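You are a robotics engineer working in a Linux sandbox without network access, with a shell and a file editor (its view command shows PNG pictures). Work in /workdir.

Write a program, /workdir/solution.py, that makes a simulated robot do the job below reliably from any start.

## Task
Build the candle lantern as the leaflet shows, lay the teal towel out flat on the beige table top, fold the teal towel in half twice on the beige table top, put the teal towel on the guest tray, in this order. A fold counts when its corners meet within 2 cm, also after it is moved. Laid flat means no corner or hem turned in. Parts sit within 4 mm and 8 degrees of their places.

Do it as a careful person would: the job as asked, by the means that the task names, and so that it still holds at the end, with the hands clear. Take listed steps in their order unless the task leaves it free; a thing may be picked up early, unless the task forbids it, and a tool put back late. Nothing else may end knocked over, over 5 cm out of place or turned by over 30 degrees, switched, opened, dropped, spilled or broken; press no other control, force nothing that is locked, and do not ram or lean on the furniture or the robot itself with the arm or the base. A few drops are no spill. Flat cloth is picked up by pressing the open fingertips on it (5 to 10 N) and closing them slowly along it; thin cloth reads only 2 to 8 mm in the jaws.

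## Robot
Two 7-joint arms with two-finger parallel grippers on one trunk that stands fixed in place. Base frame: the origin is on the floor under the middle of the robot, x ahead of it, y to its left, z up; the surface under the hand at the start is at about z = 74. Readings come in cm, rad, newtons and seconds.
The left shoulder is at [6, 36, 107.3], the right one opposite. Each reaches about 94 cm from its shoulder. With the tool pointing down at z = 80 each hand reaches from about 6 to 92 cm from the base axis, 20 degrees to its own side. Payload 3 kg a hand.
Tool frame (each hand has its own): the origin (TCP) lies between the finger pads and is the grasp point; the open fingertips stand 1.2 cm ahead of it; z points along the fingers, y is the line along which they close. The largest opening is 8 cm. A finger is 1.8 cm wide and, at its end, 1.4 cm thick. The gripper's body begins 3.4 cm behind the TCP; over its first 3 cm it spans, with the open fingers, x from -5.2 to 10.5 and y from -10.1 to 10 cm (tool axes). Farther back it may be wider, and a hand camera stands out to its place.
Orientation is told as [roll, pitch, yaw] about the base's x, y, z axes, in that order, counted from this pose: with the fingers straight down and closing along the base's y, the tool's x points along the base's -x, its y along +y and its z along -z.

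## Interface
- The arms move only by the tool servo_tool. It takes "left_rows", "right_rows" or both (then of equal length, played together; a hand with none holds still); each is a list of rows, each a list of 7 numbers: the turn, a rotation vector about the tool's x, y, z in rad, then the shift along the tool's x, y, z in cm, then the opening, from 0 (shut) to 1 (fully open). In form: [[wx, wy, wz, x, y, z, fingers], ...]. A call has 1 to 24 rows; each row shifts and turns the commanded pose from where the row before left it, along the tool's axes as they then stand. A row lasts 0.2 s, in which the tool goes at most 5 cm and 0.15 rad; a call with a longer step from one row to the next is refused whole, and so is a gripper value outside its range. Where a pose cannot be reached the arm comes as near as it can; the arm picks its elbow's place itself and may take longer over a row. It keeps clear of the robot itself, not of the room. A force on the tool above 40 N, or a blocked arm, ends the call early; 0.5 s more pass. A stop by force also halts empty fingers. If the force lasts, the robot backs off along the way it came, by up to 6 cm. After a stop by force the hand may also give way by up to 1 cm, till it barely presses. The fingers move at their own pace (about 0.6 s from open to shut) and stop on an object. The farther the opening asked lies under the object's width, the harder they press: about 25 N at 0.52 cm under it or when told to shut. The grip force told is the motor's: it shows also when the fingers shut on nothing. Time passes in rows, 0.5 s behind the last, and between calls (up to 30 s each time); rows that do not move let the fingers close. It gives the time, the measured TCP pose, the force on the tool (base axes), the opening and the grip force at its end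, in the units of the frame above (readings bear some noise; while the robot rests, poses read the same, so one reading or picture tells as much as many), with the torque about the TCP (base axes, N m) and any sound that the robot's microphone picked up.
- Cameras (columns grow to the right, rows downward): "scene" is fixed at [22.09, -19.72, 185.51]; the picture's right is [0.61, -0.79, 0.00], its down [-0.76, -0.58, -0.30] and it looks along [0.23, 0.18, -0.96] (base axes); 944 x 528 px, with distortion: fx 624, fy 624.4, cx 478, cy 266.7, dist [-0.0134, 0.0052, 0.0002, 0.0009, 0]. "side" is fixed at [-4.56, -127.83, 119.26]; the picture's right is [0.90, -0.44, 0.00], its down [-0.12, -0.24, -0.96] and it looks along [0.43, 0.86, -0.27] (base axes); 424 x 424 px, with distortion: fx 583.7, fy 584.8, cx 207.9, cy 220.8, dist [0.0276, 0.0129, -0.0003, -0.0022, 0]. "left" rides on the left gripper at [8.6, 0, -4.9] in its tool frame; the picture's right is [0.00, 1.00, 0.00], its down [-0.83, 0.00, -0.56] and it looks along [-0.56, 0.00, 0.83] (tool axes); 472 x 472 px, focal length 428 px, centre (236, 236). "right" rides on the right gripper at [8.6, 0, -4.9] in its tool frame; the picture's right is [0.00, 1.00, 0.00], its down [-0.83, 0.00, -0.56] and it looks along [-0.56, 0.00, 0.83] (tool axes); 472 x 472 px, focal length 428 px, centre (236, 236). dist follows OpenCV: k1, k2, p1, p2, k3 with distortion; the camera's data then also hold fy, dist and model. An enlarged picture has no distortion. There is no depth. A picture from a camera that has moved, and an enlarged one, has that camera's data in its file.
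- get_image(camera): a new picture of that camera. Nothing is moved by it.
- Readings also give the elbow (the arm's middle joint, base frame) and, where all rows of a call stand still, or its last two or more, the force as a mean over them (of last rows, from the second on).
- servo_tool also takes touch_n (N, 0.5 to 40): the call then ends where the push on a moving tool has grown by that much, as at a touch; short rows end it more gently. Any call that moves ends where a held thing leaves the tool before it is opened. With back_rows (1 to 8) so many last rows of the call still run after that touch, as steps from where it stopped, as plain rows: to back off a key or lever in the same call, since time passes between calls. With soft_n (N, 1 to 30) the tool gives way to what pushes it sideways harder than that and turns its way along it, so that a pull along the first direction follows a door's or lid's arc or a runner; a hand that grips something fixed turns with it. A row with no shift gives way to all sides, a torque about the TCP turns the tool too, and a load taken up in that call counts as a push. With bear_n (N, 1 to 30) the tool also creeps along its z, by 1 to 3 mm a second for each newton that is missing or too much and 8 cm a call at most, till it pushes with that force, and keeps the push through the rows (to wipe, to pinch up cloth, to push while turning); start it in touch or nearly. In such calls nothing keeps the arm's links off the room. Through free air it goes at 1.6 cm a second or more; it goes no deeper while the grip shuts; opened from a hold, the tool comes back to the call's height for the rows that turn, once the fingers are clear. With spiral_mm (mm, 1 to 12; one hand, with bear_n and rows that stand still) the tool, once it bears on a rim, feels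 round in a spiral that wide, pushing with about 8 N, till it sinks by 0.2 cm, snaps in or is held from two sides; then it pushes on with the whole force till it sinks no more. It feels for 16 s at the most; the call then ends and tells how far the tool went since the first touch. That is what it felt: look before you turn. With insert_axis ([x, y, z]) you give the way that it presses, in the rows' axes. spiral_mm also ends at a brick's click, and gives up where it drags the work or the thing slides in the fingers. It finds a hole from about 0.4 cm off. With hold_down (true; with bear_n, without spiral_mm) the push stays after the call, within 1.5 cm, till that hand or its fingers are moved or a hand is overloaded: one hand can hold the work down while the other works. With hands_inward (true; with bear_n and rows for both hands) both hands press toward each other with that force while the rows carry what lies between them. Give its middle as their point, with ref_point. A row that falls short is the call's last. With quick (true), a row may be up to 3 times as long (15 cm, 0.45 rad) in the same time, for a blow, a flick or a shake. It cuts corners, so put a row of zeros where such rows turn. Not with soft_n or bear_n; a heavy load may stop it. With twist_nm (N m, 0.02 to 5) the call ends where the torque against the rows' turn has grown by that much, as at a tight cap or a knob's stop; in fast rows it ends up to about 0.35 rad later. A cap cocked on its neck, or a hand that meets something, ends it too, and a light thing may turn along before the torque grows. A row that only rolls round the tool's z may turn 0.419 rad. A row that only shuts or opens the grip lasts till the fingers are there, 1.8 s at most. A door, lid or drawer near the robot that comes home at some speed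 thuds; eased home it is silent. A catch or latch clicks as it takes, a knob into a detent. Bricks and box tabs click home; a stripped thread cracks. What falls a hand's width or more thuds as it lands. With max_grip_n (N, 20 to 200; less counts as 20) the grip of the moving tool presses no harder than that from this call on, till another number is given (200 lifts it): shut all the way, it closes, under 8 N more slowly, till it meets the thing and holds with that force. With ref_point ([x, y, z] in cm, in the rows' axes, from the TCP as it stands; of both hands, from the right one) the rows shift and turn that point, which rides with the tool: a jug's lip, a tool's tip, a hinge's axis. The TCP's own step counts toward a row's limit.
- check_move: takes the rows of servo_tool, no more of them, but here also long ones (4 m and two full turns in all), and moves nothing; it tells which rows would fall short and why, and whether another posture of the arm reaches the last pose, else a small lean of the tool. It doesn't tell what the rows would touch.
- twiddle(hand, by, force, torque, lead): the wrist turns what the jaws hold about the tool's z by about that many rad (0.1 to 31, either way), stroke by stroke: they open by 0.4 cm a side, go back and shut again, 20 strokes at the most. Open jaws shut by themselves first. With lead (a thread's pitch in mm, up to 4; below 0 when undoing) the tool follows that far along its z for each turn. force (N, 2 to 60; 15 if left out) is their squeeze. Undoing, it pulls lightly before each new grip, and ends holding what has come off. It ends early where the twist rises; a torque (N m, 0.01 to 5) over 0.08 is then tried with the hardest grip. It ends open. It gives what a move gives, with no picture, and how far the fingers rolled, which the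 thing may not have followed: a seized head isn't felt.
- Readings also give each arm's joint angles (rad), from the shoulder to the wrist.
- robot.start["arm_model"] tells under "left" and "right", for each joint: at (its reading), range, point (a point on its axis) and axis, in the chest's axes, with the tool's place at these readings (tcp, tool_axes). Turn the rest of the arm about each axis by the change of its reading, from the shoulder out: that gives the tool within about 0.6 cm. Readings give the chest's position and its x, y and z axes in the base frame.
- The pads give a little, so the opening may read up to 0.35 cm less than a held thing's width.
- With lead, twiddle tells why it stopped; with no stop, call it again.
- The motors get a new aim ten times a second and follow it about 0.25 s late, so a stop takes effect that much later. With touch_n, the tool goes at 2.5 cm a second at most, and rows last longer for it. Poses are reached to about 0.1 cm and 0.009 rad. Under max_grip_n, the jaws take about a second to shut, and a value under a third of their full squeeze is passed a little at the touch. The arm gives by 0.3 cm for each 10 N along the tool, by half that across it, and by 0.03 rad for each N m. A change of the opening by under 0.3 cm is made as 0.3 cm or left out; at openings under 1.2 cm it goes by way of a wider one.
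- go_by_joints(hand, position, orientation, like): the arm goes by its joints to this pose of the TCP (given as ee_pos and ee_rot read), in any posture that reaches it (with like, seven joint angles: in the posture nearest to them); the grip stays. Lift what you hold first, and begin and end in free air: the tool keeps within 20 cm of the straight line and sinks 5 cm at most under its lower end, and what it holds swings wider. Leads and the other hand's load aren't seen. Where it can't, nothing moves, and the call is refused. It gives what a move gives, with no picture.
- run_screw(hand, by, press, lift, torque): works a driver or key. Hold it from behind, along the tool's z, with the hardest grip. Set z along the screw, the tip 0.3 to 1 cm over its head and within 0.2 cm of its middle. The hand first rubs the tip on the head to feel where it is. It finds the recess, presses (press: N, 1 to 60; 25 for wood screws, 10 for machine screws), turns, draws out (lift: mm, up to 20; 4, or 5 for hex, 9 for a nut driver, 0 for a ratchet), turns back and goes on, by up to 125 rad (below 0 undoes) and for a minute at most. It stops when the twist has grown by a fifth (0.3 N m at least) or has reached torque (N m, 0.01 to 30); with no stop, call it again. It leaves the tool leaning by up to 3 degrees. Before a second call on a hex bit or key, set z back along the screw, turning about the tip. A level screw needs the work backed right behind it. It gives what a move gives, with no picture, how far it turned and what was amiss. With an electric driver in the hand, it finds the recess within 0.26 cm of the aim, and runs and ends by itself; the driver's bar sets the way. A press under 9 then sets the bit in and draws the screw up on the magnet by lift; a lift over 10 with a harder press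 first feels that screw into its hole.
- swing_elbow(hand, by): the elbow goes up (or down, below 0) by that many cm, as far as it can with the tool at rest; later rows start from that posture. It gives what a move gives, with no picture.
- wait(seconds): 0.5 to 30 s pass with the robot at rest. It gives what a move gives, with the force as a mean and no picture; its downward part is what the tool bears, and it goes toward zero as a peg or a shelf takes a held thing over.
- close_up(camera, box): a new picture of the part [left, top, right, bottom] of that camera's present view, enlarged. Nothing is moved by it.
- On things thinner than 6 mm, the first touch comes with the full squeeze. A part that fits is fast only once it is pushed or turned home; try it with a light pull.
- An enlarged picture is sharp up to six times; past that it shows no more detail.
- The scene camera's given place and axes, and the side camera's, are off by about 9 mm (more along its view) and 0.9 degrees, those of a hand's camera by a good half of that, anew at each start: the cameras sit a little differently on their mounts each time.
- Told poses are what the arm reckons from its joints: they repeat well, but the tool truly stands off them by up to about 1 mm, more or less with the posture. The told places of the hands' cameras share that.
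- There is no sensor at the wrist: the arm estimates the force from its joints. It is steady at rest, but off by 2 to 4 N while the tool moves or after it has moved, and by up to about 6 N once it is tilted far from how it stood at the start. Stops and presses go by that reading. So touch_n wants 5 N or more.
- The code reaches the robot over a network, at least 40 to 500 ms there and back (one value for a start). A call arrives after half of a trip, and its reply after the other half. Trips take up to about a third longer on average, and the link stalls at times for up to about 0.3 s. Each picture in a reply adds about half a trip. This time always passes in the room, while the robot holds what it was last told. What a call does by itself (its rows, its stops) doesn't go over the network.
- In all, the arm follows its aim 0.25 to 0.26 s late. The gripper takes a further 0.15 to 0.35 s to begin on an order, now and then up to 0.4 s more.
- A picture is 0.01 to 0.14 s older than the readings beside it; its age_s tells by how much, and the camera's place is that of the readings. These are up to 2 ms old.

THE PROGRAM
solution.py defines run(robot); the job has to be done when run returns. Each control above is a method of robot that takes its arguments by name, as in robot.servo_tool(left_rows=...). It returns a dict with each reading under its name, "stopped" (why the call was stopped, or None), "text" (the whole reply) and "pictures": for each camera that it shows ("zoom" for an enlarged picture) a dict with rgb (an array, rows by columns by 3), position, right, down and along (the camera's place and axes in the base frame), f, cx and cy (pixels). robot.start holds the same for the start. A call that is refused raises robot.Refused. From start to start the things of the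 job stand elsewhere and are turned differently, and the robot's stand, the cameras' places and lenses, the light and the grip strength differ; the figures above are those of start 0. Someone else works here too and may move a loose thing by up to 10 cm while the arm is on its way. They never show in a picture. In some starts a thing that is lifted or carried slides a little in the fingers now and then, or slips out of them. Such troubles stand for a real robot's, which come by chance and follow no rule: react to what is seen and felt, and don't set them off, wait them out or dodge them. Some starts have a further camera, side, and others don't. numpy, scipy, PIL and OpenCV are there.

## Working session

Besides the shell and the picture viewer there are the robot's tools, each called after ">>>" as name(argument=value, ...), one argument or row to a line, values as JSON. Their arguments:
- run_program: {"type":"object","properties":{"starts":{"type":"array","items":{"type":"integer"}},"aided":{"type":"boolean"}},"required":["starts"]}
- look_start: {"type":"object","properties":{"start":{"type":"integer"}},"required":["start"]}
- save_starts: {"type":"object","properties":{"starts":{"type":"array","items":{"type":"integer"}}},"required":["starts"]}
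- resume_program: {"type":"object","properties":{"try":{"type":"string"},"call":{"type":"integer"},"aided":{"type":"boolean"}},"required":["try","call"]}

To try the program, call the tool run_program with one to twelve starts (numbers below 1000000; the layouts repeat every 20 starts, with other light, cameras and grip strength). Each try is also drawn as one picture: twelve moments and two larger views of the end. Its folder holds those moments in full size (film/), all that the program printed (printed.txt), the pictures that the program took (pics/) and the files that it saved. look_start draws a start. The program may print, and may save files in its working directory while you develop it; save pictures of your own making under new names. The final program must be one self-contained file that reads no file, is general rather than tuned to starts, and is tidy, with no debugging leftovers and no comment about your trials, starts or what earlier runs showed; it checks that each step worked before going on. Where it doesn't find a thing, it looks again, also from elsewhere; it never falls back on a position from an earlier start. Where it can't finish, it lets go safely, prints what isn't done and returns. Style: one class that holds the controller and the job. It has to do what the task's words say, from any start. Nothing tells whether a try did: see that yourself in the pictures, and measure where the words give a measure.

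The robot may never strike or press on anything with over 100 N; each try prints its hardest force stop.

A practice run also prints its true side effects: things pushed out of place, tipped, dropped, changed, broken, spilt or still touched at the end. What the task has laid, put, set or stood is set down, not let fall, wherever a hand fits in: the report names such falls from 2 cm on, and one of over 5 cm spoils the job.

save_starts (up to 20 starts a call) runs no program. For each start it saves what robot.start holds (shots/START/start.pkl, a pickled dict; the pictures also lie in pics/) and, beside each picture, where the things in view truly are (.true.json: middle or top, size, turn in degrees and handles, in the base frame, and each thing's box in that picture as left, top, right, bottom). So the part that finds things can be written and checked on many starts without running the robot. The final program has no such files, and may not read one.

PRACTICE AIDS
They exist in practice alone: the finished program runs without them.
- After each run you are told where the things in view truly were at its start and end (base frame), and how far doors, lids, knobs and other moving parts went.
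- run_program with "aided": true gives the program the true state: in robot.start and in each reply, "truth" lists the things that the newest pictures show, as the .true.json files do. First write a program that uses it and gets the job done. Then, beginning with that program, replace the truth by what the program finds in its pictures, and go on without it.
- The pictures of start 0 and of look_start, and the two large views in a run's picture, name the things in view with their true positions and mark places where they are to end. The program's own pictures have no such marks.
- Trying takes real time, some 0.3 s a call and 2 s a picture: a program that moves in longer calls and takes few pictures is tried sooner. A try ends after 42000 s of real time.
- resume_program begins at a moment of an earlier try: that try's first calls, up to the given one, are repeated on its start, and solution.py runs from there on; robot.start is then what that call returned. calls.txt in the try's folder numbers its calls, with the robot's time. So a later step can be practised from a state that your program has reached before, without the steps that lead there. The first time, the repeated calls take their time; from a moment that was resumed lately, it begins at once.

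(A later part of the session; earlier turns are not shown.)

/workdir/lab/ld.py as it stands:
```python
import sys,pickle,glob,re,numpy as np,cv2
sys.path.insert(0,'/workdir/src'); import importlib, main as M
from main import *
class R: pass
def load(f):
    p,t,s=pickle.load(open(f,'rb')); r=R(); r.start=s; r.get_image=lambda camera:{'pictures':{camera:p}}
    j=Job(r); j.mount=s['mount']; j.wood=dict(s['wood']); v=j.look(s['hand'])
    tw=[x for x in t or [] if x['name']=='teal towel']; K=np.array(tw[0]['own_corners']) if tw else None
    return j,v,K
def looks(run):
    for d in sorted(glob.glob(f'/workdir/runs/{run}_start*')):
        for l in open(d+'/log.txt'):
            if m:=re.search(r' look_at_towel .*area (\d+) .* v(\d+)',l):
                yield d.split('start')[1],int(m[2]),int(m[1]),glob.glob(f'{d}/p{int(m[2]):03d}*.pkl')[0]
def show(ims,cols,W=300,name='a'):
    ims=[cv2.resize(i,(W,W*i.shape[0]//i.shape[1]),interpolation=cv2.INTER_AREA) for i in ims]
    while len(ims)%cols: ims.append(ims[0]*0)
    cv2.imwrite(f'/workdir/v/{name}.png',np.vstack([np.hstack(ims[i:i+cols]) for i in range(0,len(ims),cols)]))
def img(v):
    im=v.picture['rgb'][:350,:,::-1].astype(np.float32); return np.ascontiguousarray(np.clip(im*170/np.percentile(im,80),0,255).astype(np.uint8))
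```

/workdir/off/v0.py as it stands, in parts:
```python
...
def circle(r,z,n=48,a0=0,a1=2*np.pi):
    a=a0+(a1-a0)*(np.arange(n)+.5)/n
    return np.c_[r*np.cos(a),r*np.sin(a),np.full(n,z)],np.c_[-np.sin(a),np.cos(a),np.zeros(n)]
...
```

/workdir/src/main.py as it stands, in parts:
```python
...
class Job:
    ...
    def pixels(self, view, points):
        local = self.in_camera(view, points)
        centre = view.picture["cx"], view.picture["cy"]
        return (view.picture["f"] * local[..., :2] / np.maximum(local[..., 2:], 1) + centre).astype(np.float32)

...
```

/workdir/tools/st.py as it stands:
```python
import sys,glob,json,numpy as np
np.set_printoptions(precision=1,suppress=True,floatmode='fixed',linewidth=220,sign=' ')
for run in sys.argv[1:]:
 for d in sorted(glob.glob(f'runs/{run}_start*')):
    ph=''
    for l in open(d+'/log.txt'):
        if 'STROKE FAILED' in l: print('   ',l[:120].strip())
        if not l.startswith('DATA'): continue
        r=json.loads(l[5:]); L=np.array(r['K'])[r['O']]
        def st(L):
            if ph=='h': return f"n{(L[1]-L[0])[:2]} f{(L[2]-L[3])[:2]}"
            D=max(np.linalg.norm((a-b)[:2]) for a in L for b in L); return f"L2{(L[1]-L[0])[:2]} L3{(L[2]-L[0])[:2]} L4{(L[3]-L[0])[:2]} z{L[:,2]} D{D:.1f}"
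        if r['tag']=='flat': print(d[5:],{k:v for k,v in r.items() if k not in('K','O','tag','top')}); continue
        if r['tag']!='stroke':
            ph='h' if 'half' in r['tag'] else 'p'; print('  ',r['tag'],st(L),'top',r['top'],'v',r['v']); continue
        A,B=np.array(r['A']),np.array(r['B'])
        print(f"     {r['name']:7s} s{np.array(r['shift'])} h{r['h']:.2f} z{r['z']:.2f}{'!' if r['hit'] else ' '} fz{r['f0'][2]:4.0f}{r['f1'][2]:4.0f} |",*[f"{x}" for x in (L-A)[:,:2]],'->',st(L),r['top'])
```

```bash
cd /workdir; grep -E 'find_leaflet|find_edges' runs/042_start83/log.txt | cut -c1-200; tail -4 runs/042_start83/arm.txt | cut -c1-260; ls runs/042_start83 | grep -v pkl; grep -v -E 'sight_ring|foot_offset' runs/042_start89/log.txt | sed -n '6,40p' | cut -c1-220
```

```text
4s #4  find_edges  -> None near 37.6 wall 55.2 T[73.4, -9.0, 74.0]
14s #12  find_edges  -> None near 37.6 wall 55.2 T[73.4, -9.0, 74.0]
16s #14  find_leaflet 0.6 -> None (foot=[75.20 2.40] back=[1.00 0.00])T[85.2, 3.0, 87.3] tilt 0 yaw -91.0
276 561.1 [] [58.01, 40.15, 117.97] [10.09, 36.29, 139.7] [0.4, 0.7, 0.4] 8.01 [69.04, -11.66, 81.22] [32.09, -28.1, 125.2] [1.4, -0.2, 0.1] 0.0 [-0.089, -0.129, 0.009, 1.939, 0.0, 1.332, -0.082]
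277 563.8 ['look_at_towel'] [58.01, 40.17, 117.96] [10.09, 36.29, 139.7] [0.1, 1.2, -0.2] 8.01 [57.6, -1.08, 116.17] [26.1, -26.62, 131.31] [0.7, 0.0, 0.3] 7.98 [-0.089, -0.129, 0.009, 1.939, 0.0, 1.332, -0.08]
279 568.4 ['second_fold'] [66.69, 5.9, 90.02] [29.39, 30.1, 129.29] [-1.3, 1.1, -0.1] 5.41 [64.28, -9.94, 90.01] [27.21, -32.99, 131.9] [1.1, 1.1, 0.2] 5.38 [0.141, 0.583, 0.312, 1.752, 0.101, 0.773, -1.382]
280 570.3 ['pinch'] [69.44, 5.62, 79.33] [34.72, 28.8, 121.1] [0.2, 0.5, 0.9] 5.41 [67.17, -10.7, 79.17] [33.71, -33.01, 124.3] [0.2, 0.3, -0.5] 5.38 [0.168, 0.888, 0.284, 1.503, 0.068, 0.815, -1.395]
arm.txt
calls.txt
film
film.png
log.txt
pics
printed.txt
solution.py
21s #14  find_parts  -> {cup:[56.20 40.90 74.00] can:[57.70 30.10 74.00] chi:[69.40 27.10 74.00]} T[56.5, 41.6, 75.1] T[57.9, 30.3, 76.7] T[69.7, 27.4, 78.2]
42s #24  calibrate right -> True [0.468 -0.001 0.796 0.002 0.005 -0.003]
48s #26  find_tray  -> v13 (middle=[55.00 -43.30] length=34.60 width=22.00 axis=[1.00 -0.00])T[55.4, -43.5, 75.1] tilt 0 yaw -90.0
61s #33  calibrate left -> True [0.040 0.103 -0.208 0.001 -0.000 0.000]
61s #33 survey  -> None 
69s #36 look_at_towel  -> towel(area 360 24.5x22.2 at [56.1 -7.7] ax [0.34 0.94] tips [43 -16]108 [58 4]112 [53 2]113 [43 -11]122 [45 -7]122 [60 -20]122 [60 3]129) v17 T [47.6 -5.0 0.3] [57.6 4.5 1.0] [61.8 -19.8 0.3] [4
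87s #44 pick left cup -> (pitch=0 bias=0) T[56.6, 41.6, 83.1] tilt 0 yaw 63.0 | L[56.6 41.5 84.3] g5.75 f[3 1 -0]
87s #44 free_spot  -> [56.60 12.70 74.00] 
98s #49 set_down left -> None  | L[56.6 12.7 88.3] g8.01 f[2 -0 -1]
121s #59 pick right cup -> (pitch=0 bias=-0.14) T[56.5, 12.8, 83.1] tilt 0 yaw 120.0 | R[56.4 12.8 84.3] g5.75 f[-0 -1 -2]
   SPIRAL from [68.70 -43.35 77.43] by [0.32 0.26 -0.60]
157s #69  seated cup -> True 
157s #69 insert cup -0.1 -> None T[69.1, -43.1, 75.7] tilt 0 yaw 121.0T[55.6, -43.1, 75.1] tilt 0 yaw -90.0 | R[71.3 -43.4 89.8] g8.01 f[-0 -0 -1]
175s #77 pick left candle -> (pitch=0 bias=0) T[57.8, 30.3, 84.7] tilt 0 yaw 9.0 | L[57.9 30.3 86.2] g3.67 f[-1 -0 0]
175s #77 free_spot  -> [56.60 12.70 74.00] 
186s #82 set_down left -> None  | L[56.6 12.6 90.2] g8.01 f[0 2 0]
205s #91 pick right candle -> (pitch=0 bias=-0.15) T[56.5, 12.8, 84.7] tilt 0 yaw 9.0 | R[56.4 12.8 86.2] g3.67 f[-0 -1 -1]
224s #100  seated candle -> True 
224s #100 insert candle -0.2 -> None T[69.2, -43.0, 77.7] tilt 0 yaw 9.0T[55.6, -43.1, 75.1] tilt 0 yaw -90.0 | R[71.5 -43.0 93.3] g8.01 f[-0 -1 -1]
244s #108 pick left chimney -> (pitch=0 bias=0) T[69.7, 27.4, 86.3] tilt 0 yaw -159.0 | L[69.8 27.4 88.5] g5.13 f[1 1 -1]
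244s #108 free_spot  -> [60.60 12.70 74.00] 
254s #113 set_down left -> None  | L[60.5 12.7 92.6] g8.01 f[2 2 2]
274s #122 pick right chimney -> (pitch=0 bias=-0.01) T[60.6, 12.8, 86.3] tilt 1 yaw -159.0 | R[60.4 12.9 88.5] g5.13 f[-1 -0 -2]
   !! #128 stopped in row 2 (right hand): it sank and bears again, or is held from two sides; the commanded pose is now t
   SPIRAL from [68.93 -42.94 83.30] by [0.09 0.18 -1.77]
298s #132  seated chimney -> True 
298s #132 insert chimney -0.0 -> None T[69.1, -42.7, 79.2] tilt 0 yaw -159.0T[55.6, -42.9, 75.1] tilt 0 yaw -90.0 | R[71.6 -43.0 96.3] g8.01 f[-1 -1 -1]
302s #134 look_at_towel  -> towel(area 360 24.4x22.2 at [56.0 -7.7] ax [0.33 0.94] tips [43 -16]108 [58 4]111 [53 2]118 [45 -7]121 [60 -20]122 [43 -11]122 [60 3]128) v39 T [47.6 -5.0 0.3] [57.6 4.5 1.0] [61.8 -19.8 0.3] 
302s #134 lies_flat  -> False 
302s #134 long_edge  -> None 
319s #140   pinch 5.0 -> () [47.6 -5.0 0.3] [57.6 4.5 1.0] [60.3 -18.3 0.3] [43.4 -10.5 1.6] open 0.28 | R[58.7 -17.8 77.4] g0.83 f[0 0 -0]
319s #140  take_tip right -> 1.57 
330s #145  trail right -> (point=[51.60 -1.00] inward=[0.59 -0.81] angle=113.96) 
351s #151   pinch 6.0 -> () [50.9 -1.2 3.9] [59.5 -7.8 0.3] [52.8 -27.7 18.5] [45.6 -20.9 7.0] open 0.25 | L[53.5 -3.6 76.9] g0.48 f[1 1 0] R[51.5 -26.9 96.0] g0.82 f[-1 -0 -1]
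351s #151  take_tip left -> 0.00 
```

```bash
cd /workdir/lab; python3 - <<'E'
import pickle,json,glob,math,numpy as np
for i in range(20):
    T={t['name']+('_top' if 'top' in t else ''):t for f in glob.glob(f'/workdir/shots/{i}/pics/*.true.json') for t in json.load(open(f))['things']}
    cx,cy=T['beige table top_top']['top'][:2]; L=T['leaflet']; a=math.radians(L['yaw']+90); n=np.array([math.cos(a),math.sin(a)]); F=np.array(L['centre'][:2])-9.65*n; t=np.array([-n[1],n[0]])
    print(i,'near %.0f cy %.0f'%(cx-35,cy),'right end',(F-21*t).round(0),'left end',(F+21*t).round(0))
E
ls ../runs/042_start*/p*snap* ../runs/042_start*/p*_x_* | wc -l; cat > s1.py <<'E'
from ld import *
ims=[]
for f in sorted(glob.glob('/workdir/runs/042_start*/p*snap*')+glob.glob('/workdir/runs/042_start*/p*_x_*')):
    j,v,K=load(f); im=v.picture['rgb'][...,::-1].copy()
    for k,q in enumerate(K):
        u=j.pixels(v,q); cv2.circle(im,(int(u[0]),int(u[1])),2,(0,0,255),-1)
    cv2.putText(im,f[-22:-4],(5,16),0,.5,(0,0,0),2); ims.append(im[60:400,66:406])
print(len(ims)); show(ims[:15],5,340)
E
python3 s1.py
```

```text
0 near 28 cy -14 right end [ 74. -20.] left end [75. 22.]
1 near 28 cy -9 right end [ 77. -13.] left end [66. 27.]
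2 near 23 cy -4 right end [ 62. -11.] left end [71. 30.]
3 near 38 cy -9 right end [ 75. -18.] left end [76. 24.]
4 near 23 cy 1 right end [64. -6.] left end [69. 36.]
5 near 38 cy -4 right end [ 79. -24.] left end [81. 18.]
6 near 38 cy -4 right end [82. -9.] left end [74. 32.]
7 near 33 cy -4 right end [ 78. -26.] left end [79. 16.]
8 near 23 cy 1 right end [ 64. -12.] left end [72. 29.]
9 near 33 cy -9 right end [ 70. -22.] left end [72. 20.]
10 near 33 cy -14 right end [ 76. -24.] left end [73. 18.]
11 near 33 cy 1 right end [ 80. -17.] left end [76. 25.]
12 near 33 cy -4 right end [ 79. -28.] left end [75. 14.]
13 near 43 cy 1 right end [ 82. -16.] left end [81. 26.]
17
17Traceback (most recent call last):
  File "<stdin>", line 4, in <module>
KeyError: 'leaflet'
ls: cannot access '../runs/042_start*/p*_x_*': No such file or directory
```

View /workdir/v/a.png

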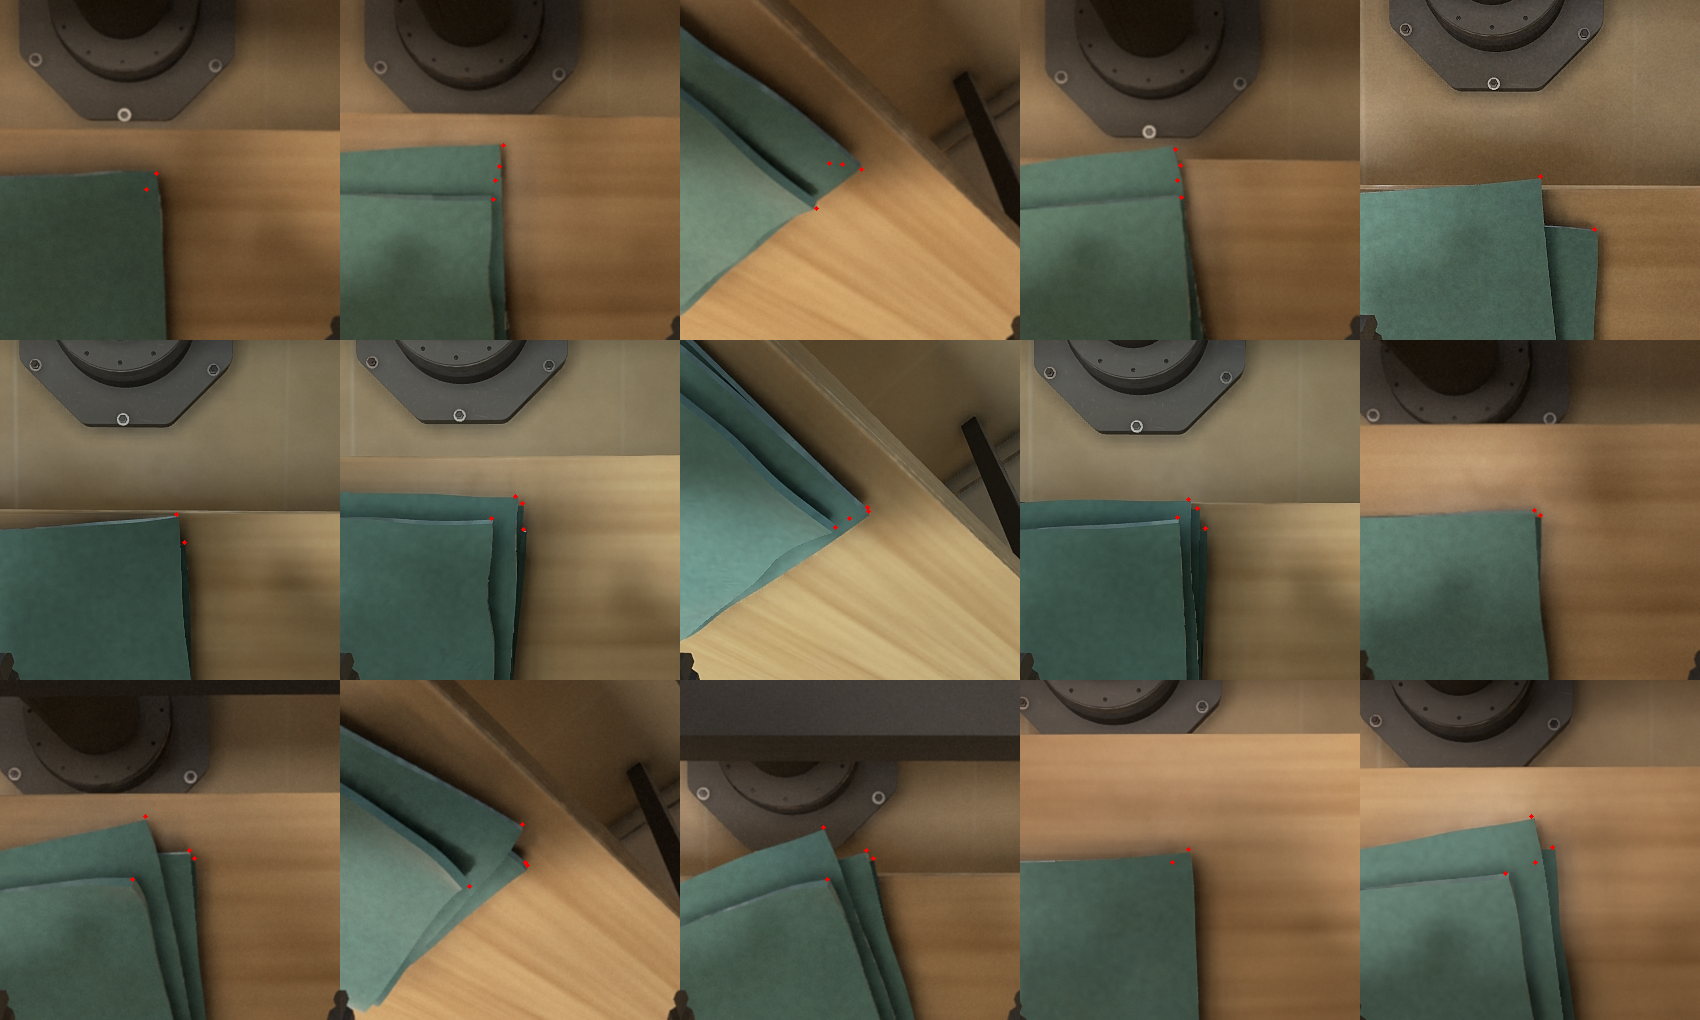

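```bash
cd /workdir; cat tools/f1.py | head -20; for r in 040 041; do python3 tools/fd.py $r; done 2>&1 | cut -c1-250; python3 tools/st.py 042 2>&1 | grep -v -E '^ +(drag|hard|inx|iny|nose|spine|iron|side|roll|hem)' | cut -c1-250 | head -40
```

```text
import sys,re,glob,json,numpy as np
np.set_printoptions(precision=1,suppress=True,floatmode='fixed',linewidth=200)
def vs(s): return [np.array(v.split(),float) for v in re.findall(r'\[([-\d. ]+)\]',s)]
for run in sys.argv[1:]:
 for d in sorted(glob.glob(f'runs/{run}_start*')):
    L=open(d+'/log.txt').read().split('\n')
    for i,l in enumerate(L):
        if not l.startswith('DATA'): continue
        r=json.loads(l[5:]); K=np.array(r['K'])
        if r['tag']=='flat':
            o=np.argsort(K[:,1]); b=sorted(o[:2],key=lambda i:K[i,0]); t=sorted(o[2:],key=lambda i:K[i,0]); O=[b[0],t[0],t[1],b[1]]; P=r; i0=i; F=K[O]
        if r['tag']=='half':
            blk=L[i0:i]; pin=[x for x in blk if ' pinch ' in x]; rel=[x for x in blk if ' release ' in x]
            if not rel: continue
            H=K[O]; T=vs(pin[0].split('|')[1])[::2]; g=re.findall(r' g(\S+)',pin[0]); T2=vs(rel[0].split('|')[1])[::2]
            # offsets of the pinch from the true midline, and from the long hems
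            mn,mf=(F[0]+F[1])[:2]/2,(F[2]+F[3])[:2]/2; u=(mf-mn)/np.linalg.norm(mf-mn); w=np.array([-u[1],u[0]])
            print(d[5:8],d[-2:],f"v{r.get('v')} ps{P['psi']:.2f} n{P['near']:.2f} f{P['far']:.2f} | n{(H[1]-H[0])[:2]} f{(H[2]-H[3])[:2]} | off R{(T[1][:2]-mn)@w:.1f} L{(T[0][:2]-mn)@w:.1f} in R{(T[1][:2]-mn)@u:.1f} L{(mf-T[0][:2])@u:.1f} g{g} dx{T2[1][0]-T[1][0]:.1f} | botN{(H[0]-T2[1])[:2]} topN{(H[1]-T2[1])[:2]} botF{(H[3]-T2[0])[:2]} topF{(H[2]-T2[0])[:2]}",'SHORT'*any('SHORT' in x for x in blk))
040_40 ps-0.12 ne0.6 fa-0.06 ma4.2 en2.71 ap11.74 ro0.55
     half n[-1.0  0.3] f[-1.0  0.9] z[0.7 1.5 0.8 0.3] | L2[-0.9  0.4] L3[26.0 -0.4] L4[25.2 -1.4] z[0.7 1.6 4.7 2.4] S0.1 D26.9
040_42 ps-0.5 ne0.57 fa0.1 ma4.6 en2.26 ap12.22 ro0
040_43 ps-0.06 ne0.55 fa-0.16 ma4.6 en3.54 ap11.31 ro0
     half n[-0.3  0.8] f[-0.3  0.4] z[0.3 0.8 0.8 0.3] | L2[-0.2  0.9] L3[-3.8 -0.4] L4[-2.3 -0.9] z[0.3 0.9 0.9 2.6] S1.7 D3.8
040_43 ps-0.2 ne0.7 fa-0.17 ma4.6 en2.3 ap12.3 ro0.3
     half n[-0.4  0.1] f[-0.6  0.6] z[0.3 1.5 0.9 0.3] | L2[-0.5  0.2] L3[-3.9  0.6] L4[ 0.0 -0.3] z[0.3 0.9 0.0 2.0] S4.4 D4.0
040_46 ps-0.07 ne0.61 fa0.53 ma4.6 en2.22 ap12.27 ro0
     half n[-2.5 -4.0] f[-2.9  5.2] z[0.3 0.7 0.3 0.3] | L2[-2.5 -4.0] L3[25.3  4.3] L4[29.2  0.1] z[0.3 0.7 0.3 0.3] S6.5 D32.0
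040_46 ps-0.34 ne0.93 fa-0.11 ma4.6 en3.56 ap11.33 ro0.3
040_49 ps-0.05 ne0.76 fa0.41 ma4.2 en3.59 ap12.4 ro0.3
     half n[-0.9  0.6] f[-1.2  1.0] z[0.3 1.0 1.5 0.6] | L2[-0.9  0.6] L3[-2.4  1.6] L4[-1.7  0.6] z[0.3 0.7 0.5 1.9] S1.6 D2.9
040_51 ps-0.17 ne0.76 fa-0.13 ma4.6 en3.29 ap11.75 ro0
     half n[-0.7 -0.1] f[-1.1  0.7] z[0.3 0.8 0.9 0.3] | L2[-0.8 -0.1] L3[-3.2  0.1] L4[-2.0 -0.0] z[0.3 0.8 0.8 2.7] S2.0 D3.2
040_54 ps-0.21 ne0.62 fa0.05 ma4.6 en2.26 ap11.64 ro0
     half n[-0.6  0.2] f[-0.7  1.1] z[0.3 0.9 0.7 0.4] | L2[-0.6  0.2] L3[-3.8  0.2] L4[-2.7 -1.1] z[ 0.3  0.7 -1.3  2.6] S1.8 D3.8
040_59 ps-0.41 ne0.83 fa-0.21 ma4.6 en3.22 ap11.53 ro0.3
041_60 v47 ps-0.08 ne0.54 fa0.29 ma4.6 en4.23 ap10.59 ga3.2
     half n[-1.3  0.7] f[-1.6  2.4] z[0.3 0.9 0.9 0.3] | L2[-1.2  0.8] L3[-2.2  1.9] L4[-1.1 -1.0] z[0.3 0.6 0.6 2.5] S2.2 D3.1 tray D3.0
041_60 v61 ps-0.2 ne0.47 fa0.68 ma4.6 en4.94 ap10.3 ga3.2
     half n[-1.3 -0.1] f[-1.5  0.7] z[0.3 1.3 0.9 0.6] | L2[-1.1 -0.1] L3[-0.8  0.4] L4[ 0.7 -1.3] z[0.3 0.9 1.4 2.3] S2.6 D2.2 tray D2.2
041_61 v74 ps-0.09 ne0.46 fa0.56 ma4.6 en5.06 ap10.97 ga5.5
     half n[-1.2  0.4] f[-1.6  2.8] z[0.3 1.7 0.3 0.5] | L2[-1.3  0.3] L3[-2.4  1.5] L4[-1.3 -2.2] z[0.3 0.8 1.3 2.7] S2.5 D3.9 tray D3.5
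041_62 v63 ps-0.14 ne0.63 fa0.33 ma5.0 en5.56 ap10.52 ga3.2
     half n[-1.5  0.2] f[-1.7  1.3] z[0.5 0.9 0.8 0.5] | L2[-1.4  0.2] L3[0.9 1.5] L4[3.0 0.2] z[0.4 0.7 1.3 2.4] S3.5 D4.4
041_62 v83 ps-0.12 ne0.64 fa0.26 ma4.2 en5.21 ap11.3 ga3.2
     half n[-0.9  0.1] f[-0.6  1.6] z[0.3 1.3 0.9 0.3] | L2[-0.9  0.3] L3[-1.2  0.7] L4[ 0.9 -1.3] z[0.3 1.0 1.5 3.3] S3.0 D2.9 tray D2.5
041_65 v47 ps-0.09 ne0.55 fa0.65 ma4.2 en4.8 ap10.28 ga5.5
     half n[-1.3  1.0] f[0.7 5.5] z[0.3 1.2 0.6 0.3] | L2[-1.3  1.0] L3[24.9  4.8] L4[29.2  2.2] z[0.3 1.1 3.6 0.3] S5.6 D30.6
041_65 v66 ps-0.19 ne0.54 fa0.63 ma4.6 en5.24 ap10.3 ga5.5
     half n[-2.2 -1.6] f[-2.6  2.3] z[0.3 0.3 0.3 0.3] | L2[-2.3 -1.7] L3[1.2 2.0] L4[ 0.8 -0.9] z[0.3 0.6 1.9 2.9] S1.9 D5.1 tray D5.3
041_67 v47 ps-0.17 ne0.55 fa0.59 ma5.0 en5.16 ap10.68 ga3.2
     half n[-0.7  0.8] f[-0.7  2.5] z[0.3 0.6 0.3 0.3] | L2[-0.7  0.8] L3[-0.5  0.3] L4[ 18.2 -14.5] z[0.3 0.7 2.8 0.3] S19.4 D24.3
041_67 v65 ps-0.14 ne0.51 fa0.22 ma4.2 en5.4 ap11.16 ga3.2
     half n[-0.6  0.5] f[-0.9  1.4] z[0.5 1.2 0.6 0.3] | L2[-0.6  0.6] L3[-0.4  0.6] L4[ 19.0 -13.2] z[0.5 1.2 1.7 0.3] S20.0 D24.0
041_68 v52 ps-0.17 ne0.45 fa0.37 ma4.6 en4.56 ap10.4 ga3.2
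     half n[-1.1  0.5] f[-1.4  1.9] z[0.3 0.6 0.3 0.4] | L2[-1.2  0.5] L3[-1.1  2.4] L4[0.0 0.0] z[0.3 0.7 1.6 2.8] S2.3 D2.7 tray D2.3
041_68 v65 ps-0.19 ne0.51 fa0.36 ma4.6 en5.26 ap11.39 ga5.5
     half n[-2.3 -0.2] f[-2.0  2.0] z[0.3 1.4 0.9 0.3] | L2[-2.3 -0.1] L3[-0.2  1.8] L4[ 0.0 -0.2] z[0.3 1.2 0.9 2.6] S2.6 D2.8 tray D2.4
041_70 v58 ps-0.16 ne0.46 fa0.31 ma4.6 en4.99 ap11.1 ga5.5
     half n[-2.0 -0.2] f[-2.3  2.3] z[0.4 1.3 0.4 0.5] | L2[-2.2 -0.2] L3[0.1 1.2] L4[ 1.2 -0.9] z[0.3 1.1 1.2 2.3] S3.3 D3.4 tray D3.6
041_73 v72 ps-0.14 ne0.49 fa0.26 ma5.0 en4.96 ap10.44 ga5.5
     half n[-1.6  1.2] f[-2.0  2.0] z[0.3 1.1 1.8 0.3] | L2[-1.6  1.3] L3[0.5 2.4] L4[ 1.8 -0.4] z[0.3 0.9 0.8 2.3] S2.9 D3.8 tray D3.7
041_74 v53 ps-0.09 ne0.46 fa0.61 ma4.6 en5.47 ap10.2 ga3.2
     half n[-2.4 -3.0] f[-3.4  4.0] z[0.3 0.3 0.4 0.3] | L2[-2.6 -2.9] L3[24.4  2.3] L4[26.4 -1.4] z[0.3 0.3 3.4 4.2] S4.6 D29.0
041_75 v73 ps-0.18 ne0.53 fa0.66 ma5.0 en5.04 ap10.36 ga3.2
     half n[-2.4 -0.1] f[-2.8  3.1] z[0.3 1.5 0.3 0.8] | L2[-2.5 -0.1] L3[25.1  2.6] L4[25.0 -1.1] z[0.3 1.5 3.2 3.9] S2.5 D27.7
041_78 v45 ps-0.12 ne0.57 fa0.62 ma4.2 en5.68 ap11.22 ga3.2
     half n[-1.4 -0.0] f[-1.8  2.1] z[0.3 1.3 0.9 0.3] | L2[-1.5 -0.1] L3[-0.4  2.3] L4[-0.1 -0.5] z[0.3 0.9 1.3 2.9] S1.8 D2.8 tray D2.9
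041_78 v66 ps-0.18 ne0.61 fa0.55 ma5.0 en5.21 ap10.63 ga5.5
     half n[-1.4  0.3] f[-1.5  2.4] z[0.4 1.8 0.8 0.8] | L2[-1.5  0.5] L3[0.5 2.0] L4[ 2.0 -0.4] z[0.3 1.4 1.1 2.3] S3.0 D3.6 tray D3.5
042_start81 {'t': 492.4, 'v': 52, 'psi': -0.17, 'near': 0.69, 'far': -0.02, 'margin': 4.6, 'end': 5.09, 'apex': 10.29, 'gape': 4.2, 'extra': 0.6, 'drift': 0.0}
   half n[-0.8  0.5] f[-1.0  0.7] top 1.9 v 53
   half2 n[-0.7  0.2] f[-1.1  0.5] top 1.8 v 55
   packet L2[-0.7  0.2] L3[-1.6  0.4] L4[ 0.7  0.0] z[ 0.3  0.8  1.8  2.8] D2.3 top 3.5 v 56
   packet2 L2[-0.7  0.1] L3[-1.4 -0.1] L4[ 0.7  0.2] z[ 0.3  0.8  1.5  2.4] D2.1 top 3.1 v 59
042_start83 {'t': 453.7, 'v': 53, 'psi': -0.2, 'near': 0.66, 'far': -0.29, 'margin': 4.6, 'end': 4.46, 'apex': 10.61, 'gape': 3.2, 'extra': 1.73, 'drift': 0.0}
   half n[-2.6 -2.7] f[-0.2  2.5] top 2.1 v 54
   half2 n[-2.5 -2.5] f[-2.1  1.0] top 2.1 v 56
   packet L2[-2.5 -2.5] L3[27.1 -3.1] L4[29.2 -4.1] z[ 0.3  0.3  0.9  0.3] D31.7 top 2.1 v 56
042_start86 {'t': 433.4, 'v': 50, 'psi': -0.2, 'near': 0.73, 'far': -0.1, 'margin': 4.6, 'end': 4.98, 'apex': 10.07, 'gape': 4.2, 'extra': 2.02, 'drift': 0.0}
   half n[-1.4 -0.4] f[-1.6  1.1] top 1.9 v 51
   half2 n[-1.5 -0.2] f[-1.1  1.3] top 1.8 v 53
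   packet L2[-1.3 -0.1] L3[-1.6 -0.4] L4[-0.6 -1.5] z[ 0.3  0.7  1.5  2.7] D1.6 top 3.7 v 54
   packet2 L2[-1.0 -0.4] L3[-1.4 -0.8] L4[-0.6 -1.3] z[ 0.3  0.6  1.4  2.8] D1.6 top 3.5 v 57
042_start88 {'t': 408.2, 'v': 47, 'psi': -0.1, 'near': 0.73, 'far': -0.16, 'margin': 4.6, 'end': 4.63, 'apex': 10.01, 'gape': 3.2, 'extra': 1.75, 'drift': 0.0}
   half n[-0.3 -0.3] f[-0.7  1.1] top 2.2 v 48
   half2 n[-0.3 -0.3] f[-0.6  1.1] top 1.8 v 50
   packet L2[-0.4 -0.3] L3[-2.0 -2.4] L4[ 0.8 -2.8] z[ 0.3  1.1  1.4  3.6] D3.1 top 3.6 v 51
   packet2 L2[-0.4 -0.4] L3[-1.5 -2.5] L4[ 0.9 -2.2] z[ 0.3  1.0  1.1  3.2] D2.9 top 3.2 v 54
042_start91 {'t': 457.7, 'v': 55, 'psi': -0.15, 'near': 0.66, 'far': -0.09, 'margin': 4.6, 'end': 4.37, 'apex': 10.19, 'gape': 4.2, 'extra': 1.33, 'drift': 0.0}
   half n[-0.6  0.8] f[-1.1  1.5] top 2.2 v 56
   half2 n[-0.7  0.8] f[-0.7  1.3] top 2.0 v 58
   packet L2[-0.7  0.8] L3[-2.1 -0.2] L4[ 0.4 -1.3] z[ 0.3  0.8  1.7  2.8] D2.7 top 4.1 v 59
   packet2 L2[-0.8  1.1] L3[-1.7  0.1] L4[ 0.6 -0.3] z[ 0.3  0.5  1.8  2.7] D2.3 top 3.9 v 62
```

```bash
cd /workdir; cat dev/x14.py | cut -c1-260; for d in runs/036*; do echo $d; grep -v -E 'look_at_towel|ELBOW' $d/log.txt | cut -c1-250 | head -40; done
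```

```text
def _zoom(j,xy,cam='side',r=17):
    p=j.robot.start['pictures'].get(cam) or j.cams.get(cam)
    if not p: return
    d=np.array([p['right'],p['down'],p['along']])@(above(xy,3)-p['position']); u,v=p['cx']+p['f']*d[0]/d[2],p['cy']+p['f']*d[1]/d[2]; w=p['f']*r/d[2]; H,W=p['rgb'].shape[:2]
    try:
        x=j.robot.close_up(camera=cam,box=[int(max(0,u-w)),int(max(0,v-w)),int(min(W,u+w)),int(min(H,v+w))]); j.robot.n+=1
        _pickle.dump((dict(x['pictures']['zoom']),x.get('truth'),{}),open(f'p{j.robot.n:03d}_zoom_{cam}.pkl','wb'))
    except Exception as e: print('zoom',e)
def _flip(j,half,V):
    grips,base={},{}; axis=j.leftward(half); out=-across(axis); A,O=((half.points-half.box.middle)@np.c_[axis,out]).T
    for h,along in(('left',half.box.width/2-V.a),('right',V.b-half.box.width/2)):
        ax=attitude(heading(axis)-math.pi/2-SIDE[h]*math.pi/2,-.25); b=half.box.middle+along*axis
        hi=np.percentile(O[np.abs(A-along)<1],99); grips[h]=(b+(hi-V.m2)*out,ax); base[h]=b+hi*out-1.2*ax[:2,2]
    _edge(j,grips,out,V.m2+.8,.6,2,V.force)
    P=lambda pts:{h:[(above(base[h]+s*out,z),_tilt(grips[h][1],-out,r)) for s,z,r in pts] for h in HANDS}
    j.move(P(V.lift),3.5); j.note(j.robot.wait(seconds=1.5)); _T(j,'hang'); print('   TCP',_f(j.at('left'),1),_f(j.pose['left'][1][:,2]),j.state['left_joint angles'],j.state['right_joint angles'])
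    if min(j.gap(h) for h in HANDS)<.55: raise RuntimeError('one layer')
    j.move(P(V.lay+V.drag),4.8); _T(j,'laid'); print('   TCP',_f(j.at('left'),1))
    K=_K(j); hem=(K[1][0]+K[2][0])/2 if K[2][2]>-1 else j.at('left')[0]+24.3; d=hem-base['left'][0]; print('   hem',_f(hem),'from TCP',_f(hem-j.at('left')[0]))
    for h in HANDS: base[h]=base[h]+d*out
    j.move(P(V.back),2.5); _T(j,'low'); print('   TCP',_f(j.at('left'),1)); _snap(j,'low','left')
    j.play({h:[(j.at(h)+(*(out*(g-1)/2),0),j.pose[h][1],g) for g in np.linspace(1.6,V.wide,7)] for h in HANDS}); _T(j,'open'); _snap(j,'open','left')
    for h in HANDS: j.held[h]=None
    j.rise(HANDS,10,2); _T(j,'gone')
    return j.look_at_towel((base['left']+base['right'])/2-8*out,42)
def _sled(j,p,V):
    axis=j.leftward(p); out=across(axis); A,O=((p.points-p.box.middle)@np.c_[axis,out]).T
    inner=p.box.middle+V.k*axis+(np.percentile(O[np.abs(A-V.k)<1.5],99)-V.m)*out; yaw=heading(axis); print('   inner',_f(inner))
    _edge(j,{'right':(inner,attitude(yaw))},out,V.m+.8,1.2,4,V.kforce); _snap(j,'closed'); xy=j.at('right')[:2]
    bay=j.tray.middle+TRAY.bay*j.tray.axis+(-V.k,0); end=math.pi
    pts=[(xy+1*out,4.5,yaw),(xy+(-4,-3),5,yaw+.4),(xy+(-5,-9),5,yaw+1),(xy+(-3,-16),5,end),(bay+(0,22),5,end),(bay+(0,17),V.Z,end)]
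    j.move({'right':[(above(q,z),attitude(y)) for q,z,y in pts]},2); _T(j,'before rim'); _zoom(j,j.at('right')[:2]); print(j.state['right_joint angles'])
    j.move({'right':[(above(bay+(0,7),V.Z),),(above(bay+(0,3),V.Z),)]},2); _T(j,'on rim'); _zoom(j,j.at('right')[:2])
    e=V.m-1-7.5
    j.move({'right':[(above(bay+(0,e-1),V.Z-1.5),),(above(bay+(0,e-1.5),5),)]},1.5); _T(j,'in'); _zoom(j,bay)
    j.move({'right':[(above(bay+(0,e-1.5),3.4),)]},0.5,touch_n=6); _T(j,'down')
    j.play({'right':[(j.at('right')+(0,-(g-1.8)/2,0),j.pose['right'][1],g) for g in np.linspace(2.2,V.m+1,8)]}); j.held['right']=None
    j.rise(['right'],8,2); _T(j,'placed')
    return j.look_at_towel(bay,42)
def _job(j):
    _setup(j); j.cams={'side':dict(position=vec(34.94,-104.98,112.12),along=vec(.2177,.9194,-.3277),right=unit(vec(.9194,-.2177,0)),down=np.cross(vec(.2177,.9194,-.3277),unit(vec(.9194,-.2177,0))),f=452,cx=212,cy=212,rgb=np.zeros((424,424)))}; half=j.find_towe
    r=.9
    V=Record(a=2.5,b=3.0,m2=4.6,force=10,lift=[(-5,4,-.1),(-9,13,.2),(-12,24,.6),(-6,30,r),(-1,29,r)],lay=[(-4,27.5,r),(-12,24.5,r),(-21,16,.7)],drag=[(-27,8,.2),(-31,4.8,0)],
        back=[(-24,4.8,0),(-21,5.8,0),(-16,7,0),(-9,7,0),(-5,5,0),(-3.7,3.4,0)],wide=5.5,k=1.5,m=5.5,kforce=10,Z=8.5)
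    _sled(j,_flip(j,half,V),V)
runs/036_start18
  half t284 [69.8 16.3 0.8] [40.2 16.2 0.7] [40.2 15.3 0.3] [69.8 15.6 0.3] spread 29.6 g 7.99 7.99 0.0 0.0
   inner tip z {lef:1.08 rig:1.09}
  closed t296 [66.8 15.9 1.6] [40.8 16.3 0.7] [40.7 15.4 0.3] [66.3 15.1 0.2] spread 26.1 g 0.96 0.91 26.4 25.7
   TCP ['[66.3 14.3 75.8]', '[66.7 -3.9 75.9]']
  hang t301 [69.1 16.1 29.0] [70.1 17.2 2.0] [72.3 16.3 1.4] [70.4 15.2 27.7] spread 3.2 g 0.84 0.79 22.8 23.7
   TCP [68.9 14.5 102.5] [0.76 -0.25 -0.61] [0.258, 0.279, 0.117, 2.272, 0.201, -0.333, -1.559] [1.065, 0.461, -0.728, 2.079, -0.538, -0.251, -0.571]
   SHORT left [] [39.0 14.5 78.8] [49.9 14.3 91.0] [1.082, 0.227, -0.595, 2.789, -0.003, -0.574, -1.108]
   SHORT right [] [39.1 -3.9 78.8] [49.1 -4.0 90.1] [1.705, 0.524, -1.077, 2.615, -0.304, -0.461, -0.483]
  laid t304 [50.2 15.9 17.4] [64.8 16.4 0.3] [66.6 15.3 0.8] [51.2 15.1 15.8] spread 16.4 g 0.86 0.77 23.1 23.6
   TCP [49.9 14.3 91.0]
   hem 65.70 from TCP 15.83
  low t308 [62.5 16.2 3.6] [65.6 16.1 0.3] [67.3 15.0 0.8] [62.3 15.4 1.5] spread 5.0 g 0.84 0.72 21.7 22.2
   TCP [62.0 14.6 77.5]
  open t310 [64.4 16.4 3.4] [65.9 16.1 0.3] [67.6 15.0 0.9] [62.9 15.4 1.3] spread 4.7 g 5.54 5.52 0.1 0.6
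  gone t312 [64.7 16.1 3.4] [65.9 16.1 0.3] [67.6 15.0 0.9] [62.9 15.4 1.4] spread 4.7 g 5.52 5.52 0.0 0.0
   inner [56.88 6.91]
   inner tip z {rig:1.60}
  closed t334 [64.1 16.3 3.4] [65.2 16.5 0.3] [67.0 15.5 0.9] [62.4 15.7 1.4] spread 4.6 g 7.99 1.39 0.2 25.5
   TCP ['[55.7 7.0 76.2]']
  before rim t341 [44.4 -26.5 2.5] [44.6 -25.4 0.3] [45.2 -23.4 0.9] [46.1 -28.1 1.4] spread 4.8 g 7.99 1.01 0.1 22.0
[-0.955, 0.602, 0.965, 2.34, -0.897, 0.642, -2.435]
  on rim t343 [44.4 -41.7 2.2] [44.4 -39.8 0.9] [44.7 -38.4 2.3] [45.1 -41.3 1.8] spread 3.3 g 7.99 1.01 0.1 21.8
  in t346 [44.3 -46.7 2.6] [44.5 -44.8 0.9] [45.1 -43.2 1.6] [45.0 -46.3 1.8] spread 3.6 g 7.99 1.01 0.1 21.9
  down t347 [44.2 -46.5 2.6] [44.4 -44.7 0.9] [45.0 -43.1 1.5] [44.9 -46.2 1.8] spread 3.5 g 7.99 1.01 0.0 21.1
  placed t351 [44.0 -46.4 2.7] [44.2 -44.5 0.9] [44.8 -42.9 1.5] [44.6 -46.1 1.8] spread 3.6 g 7.99 6.55 0.1 0.0
END 359.4 real 662
```

```bash
cd /workdir; cat > tools/f3.py <<'E'
import sys,re,glob,json,numpy as np
np.set_printoptions(precision=1,suppress=True,floatmode='fixed',linewidth=200,sign=' ')
def vs(s): return [np.array(v.split(),float) for v in re.findall(r'\[([-\d. ]+)\]',s)]
for run in sys.argv[1:]:
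 for d in sorted(glob.glob(f'runs/{run}_start*')):
    L=open(d+'/log.txt').read().split('\n')
    for i,l in enumerate(L):
        if not l.startswith('DATA'): continue
        r=json.loads(l[5:]); K=np.array(r['K'])
        if r['tag']=='flat':
            o=np.argsort(K[:,1]); b=sorted(o[:2],key=lambda i:K[i,0]); t=sorted(o[2:],key=lambda i:K[i,0]); O=[b[0],t[0],t[1],b[1]]; P=r
        if r['tag'] in('half','half2'): H=K[O]; i0=i
        if r['tag']=='packet':
            blk=L[i0:i]; pin=[x for x in blk if ' pinch ' in x]; rel=[x for x in blk if ' release ' in x]; Q=K[O]
            if not rel or np.abs(Q[3]-Q[0]).max()>8: continue
            u=(H[3]-H[0])[:2]; u/=np.linalg.norm(u); M=np.c_[u,[-u[1],u[0]]]; f=lambda p:(p[:2]-H[0][:2])@M
            T=vs(pin[0].split('|')[1])[::2]; g=re.findall(r' g(\S+)',pin[0]); T2=vs(rel[0].split('|')[1])[::2]; R=np.array(vs(rel[0].split('|')[0])[-4:])[O]
            print(d[5:8],d[-2:],f"m{P['margin']} e{P['end']:.1f} a{P['apex']:.1f} g{P.get('gape',0)} x{P.get('extra',0):.1f} d{-f(H[1])[0]:.1f},{(f(H[3])-f(H[2]))[0]:.1f} g{g[0]},{g[1]} pinL{f(T[0])-f(H[3])} relL{f(T2[0])} relR{f(T2[1])} | L1{f(Q[0])} L2{f(Q[1])} L3{f(Q[2])} L4{f(Q[3])} z{Q[3][2]} | L4rel{f(R[3])} z{R[3][2]}")
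E
python3 tools/f3.py 040 041 042
```

```text
040 43 m4.6 e3.5 a11.3 g0 x0.0 d0.3,0.3 g0.96,0.8 pinL[-4.0 -1.8] relL[ 5.7 -1.6] relR[  6.0 -19.3] | L1[ 0.3  0.1] L2[ 0.1  1.0] L3[-3.5 -0.3] L4[-2.0 -0.8] z2.6 | L4rel[ 7.0 -1.0] z4.0
040 43 m4.6 e2.3 a12.3 g0 x0.0 d0.4,0.6 g0.56,1.2 pinL[-4.0 -2.0] relL[ 4.4 -1.5] relR[  3.8 -19.0] | L1[ 0.6  0.3] L2[ 0.1  0.5] L3[-3.3  0.9] L4[ 0.6  0.0] z2.0 | L4rel[ 3.4 -0.3] z3.3
040 49 m4.2 e3.6 a12.4 g0 x0.0 d0.9,1.2 g0.68,1.22 pinL[-3.8 -1.6] relL[ 5.0 -1.3] relR[  4.6 -18.1] | L1[ 0.5  0.0] L2[-0.4  0.6] L3[-1.9  1.6] L4[-1.2  0.6] z1.9 | L4rel[ 6.2  0.1] z4.3
040 51 m4.6 e3.3 a11.8 g0 x0.0 d0.7,1.1 g0.68,1.3 pinL[-3.9 -2.1] relL[ 5.8 -2.0] relR[  5.4 -19.2] | L1[ 0.5  0.2] L2[-0.3  0.1] L3[-2.7  0.3] L4[-1.5  0.2] z2.7 | L4rel[ 7.3 -0.7] z3.0
040 54 m4.6 e2.3 a11.6 g0 x0.0 d0.6,0.7 g0.72,1.42 pinL[-3.9 -1.7] relL[ 4.6 -1.7] relR[  4.7 -19.2] | L1[ 0.9  0.3] L2[ 0.3  0.5] L3[-2.9  0.6] L4[-1.8 -0.8] z2.6 | L4rel[ 4.4 -2.5] z6.0
041 60 m4.6 e4.2 a10.6 g3.2 x0.0 d1.3,1.6 g0.63,0.76 pinL[-4.1 -0.5] relL[ 5.4 -0.7] relR[  5.6 -18.2] | L1[ 0.8 -0.0] L2[-0.4  0.8] L3[-1.4  1.9] L4[-0.3 -1.0] z2.5 | L4rel[ 6.5 -0.6] z2.4
041 60 m4.6 e4.9 a10.3 g3.2 x0.0 d1.3,1.5 g0.48,0.51 pinL[-4.0 -2.1] relL[ 6.3 -1.8] relR[  6.1 -18.9] | L1[ 0.8  0.1] L2[-0.3  0.1] L3[-0.0  0.5] L4[ 1.5 -1.1] z2.3 | L4rel[ 6.1 -1.8] z5.6
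041 61 m4.6 e5.1 a11.0 g5.5 x0.0 d1.2,1.6 g0.67,0.75 pinL[-4.4 -0.2] relL[ 7.0 -1.0] relR[  7.8 -18.5] | L1[ 0.4 -0.1] L2[-0.9  0.3] L3[-2.0  1.5] L4[-0.8 -2.2] z2.7 | L4rel[ 8.4 -2.4] z3.6
041 62 m5.0 e5.6 a10.5 g3.2 x0.0 d1.5,1.7 g0.5,0.95 pinL[-4.4 -2.4] relL[ 7.5 -1.3] relR[  6.8 -18.6] | L1[ 1.2  0.6] L2[-0.2  0.8] L3[ 2.1  2.0] L4[ 4.2  0.7] z2.4 | L4rel[ 7.3 -0.0] z3.1
041 62 m4.2 e5.2 a11.3 g3.2 x0.0 d0.9,0.6 g1.35,0.68 pinL[-3.5 -1.5] relL[ 5.5 -1.5] relR[  6.4 -18.9] | L1[ 0.8  0.2] L2[-0.1  0.5] L3[-0.4  0.9] L4[ 1.7 -1.2] z3.3 | L4rel[ 6.8 -0.8] z2.7
041 65 m4.6 e5.2 a10.3 g5.5 x0.0 d2.2,2.6 g0.7,0.49 pinL[-3.7 -1.1] relL[ 7.8 -1.2] relR[  8.1 -18.5] | L1[ 0.5  0.2] L2[-1.9 -1.5] L3[ 1.7  2.2] L4[ 1.3 -0.8] z2.9 | L4rel[ 8.3 -1.7] z5.2
041 68 m4.6 e4.6 a10.4 g3.2 x0.0 d1.1,1.4 g0.71,0.83 pinL[-3.8 -1.0] relL[ 5.6 -0.9] relR[  5.7 -18.4] | L1[ 0.5 -0.4] L2[-0.7  0.1] L3[-0.6  2.1] L4[ 0.5 -0.4] z2.8 | L4rel[ 6.8 -0.4] z2.7
041 68 m4.6 e5.3 a11.4 g5.5 x0.0 d2.3,2.0 g0.67,0.64 pinL[-3.7 -1.5] relL[ 7.5 -1.4] relR[  7.8 -18.5] | L1[ 1.2  0.1] L2[-1.1  0.0] L3[ 1.0  1.9] L4[ 1.2 -0.1] z2.6 | L4rel[ 8.2 -0.6] z3.3
041 70 m4.6 e5.0 a11.1 g5.5 x0.0 d2.0,2.3 g0.55,0.5 pinL[-3.9 -1.1] relL[ 7.8 -1.2] relR[  8.3 -18.9] | L1[ 0.4 -0.2] L2[-1.8 -0.4] L3[ 0.5  1.1] L4[ 1.6 -1.0] z2.3 | L4rel[ 7.9 -1.8] z4.8
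041 73 m5.0 e5.0 a10.4 g5.5 x0.0 d1.6,2.0 g0.46,0.7 pinL[-4.4 -0.7] relL[ 8.0 -0.5] relR[  7.8 -17.8] | L1[ 0.8  0.1] L2[-0.8  1.3] L3[ 1.3  2.5] L4[ 2.6 -0.3] z2.3 | L4rel[ 6.3 -1.4] z5.9
041 78 m4.2 e5.7 a11.2 g3.2 x0.0 d1.4,1.8 g0.65,1.1 pinL[-3.8 -0.9] relL[ 6.3 -0.7] relR[  6.0 -18.1] | L1[ 1.3  0.0] L2[-0.2 -0.0] L3[ 0.9  2.3] L4[ 1.2 -0.5] z2.9 | L4rel[ 7.6 -0.7] z2.8
041 78 m5.0 e5.2 a10.6 g5.5 x0.0 d1.4,1.5 g0.61,0.91 pinL[-4.3 -0.7] relL[ 7.8 -0.7] relR[  7.7 -18.3] | L1[ 0.5  0.0] L2[-1.0  0.5] L3[ 1.0  2.0] L4[ 2.5 -0.4] z2.3 | L4rel[ 6.1 -0.8] z4.9
042 81 m4.6 e5.1 a10.3 g4.2 x0.6 d0.7,1.1 g0.7,0.86 pinL[-4.2 -2.8] relL[ 6.6 -2.4] relR[  6.8 -18.5] | L1[ 0.6  0.4] L2[-0.1  0.6] L3[-1.0  0.8] L4[ 1.3  0.4] z2.8 | L4rel[ 7.3  0.2] z4.6
042 86 m4.6 e5.0 a10.1 g4.2 x2.0 d1.5,1.3 g0.66,0.91 pinL[-3.6 -2.2] relL[ 6.6 -3.0] relR[  9.1 -19.0] | L1[ 0.9  0.2] L2[-0.4 -0.1] L3[-0.7 -0.4] L4[ 0.5 -1.3] z2.7 | L4rel[ 7.8 -0.7] z3.0
042 88 m4.6 e4.6 a10.0 g3.2 x1.8 d0.3,0.6 g0.65,0.88 pinL[-3.7 -1.8] relL[ 5.8 -3.5] relR[  8.9 -19.5] | L1[ 0.4 -0.0] L2[-0.0 -0.3] L3[-1.6 -2.4] L4[ 1.2 -2.8] z3.6 | L4rel[ 7.0 -2.1] z3.3
042 91 m4.6 e4.4 a10.2 g4.2 x1.3 d0.6,0.6 g0.68,0.93 pinL[-3.7 -2.1] relL[ 6.2 -2.4] relR[  7.6 -18.7] | L1[ 0.4  0.2] L2[-0.2  1.0] L3[-1.7  0.1] L4[ 0.7 -1.1] z2.8 | L4rel[ 7.5 -0.9] z3.3
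```

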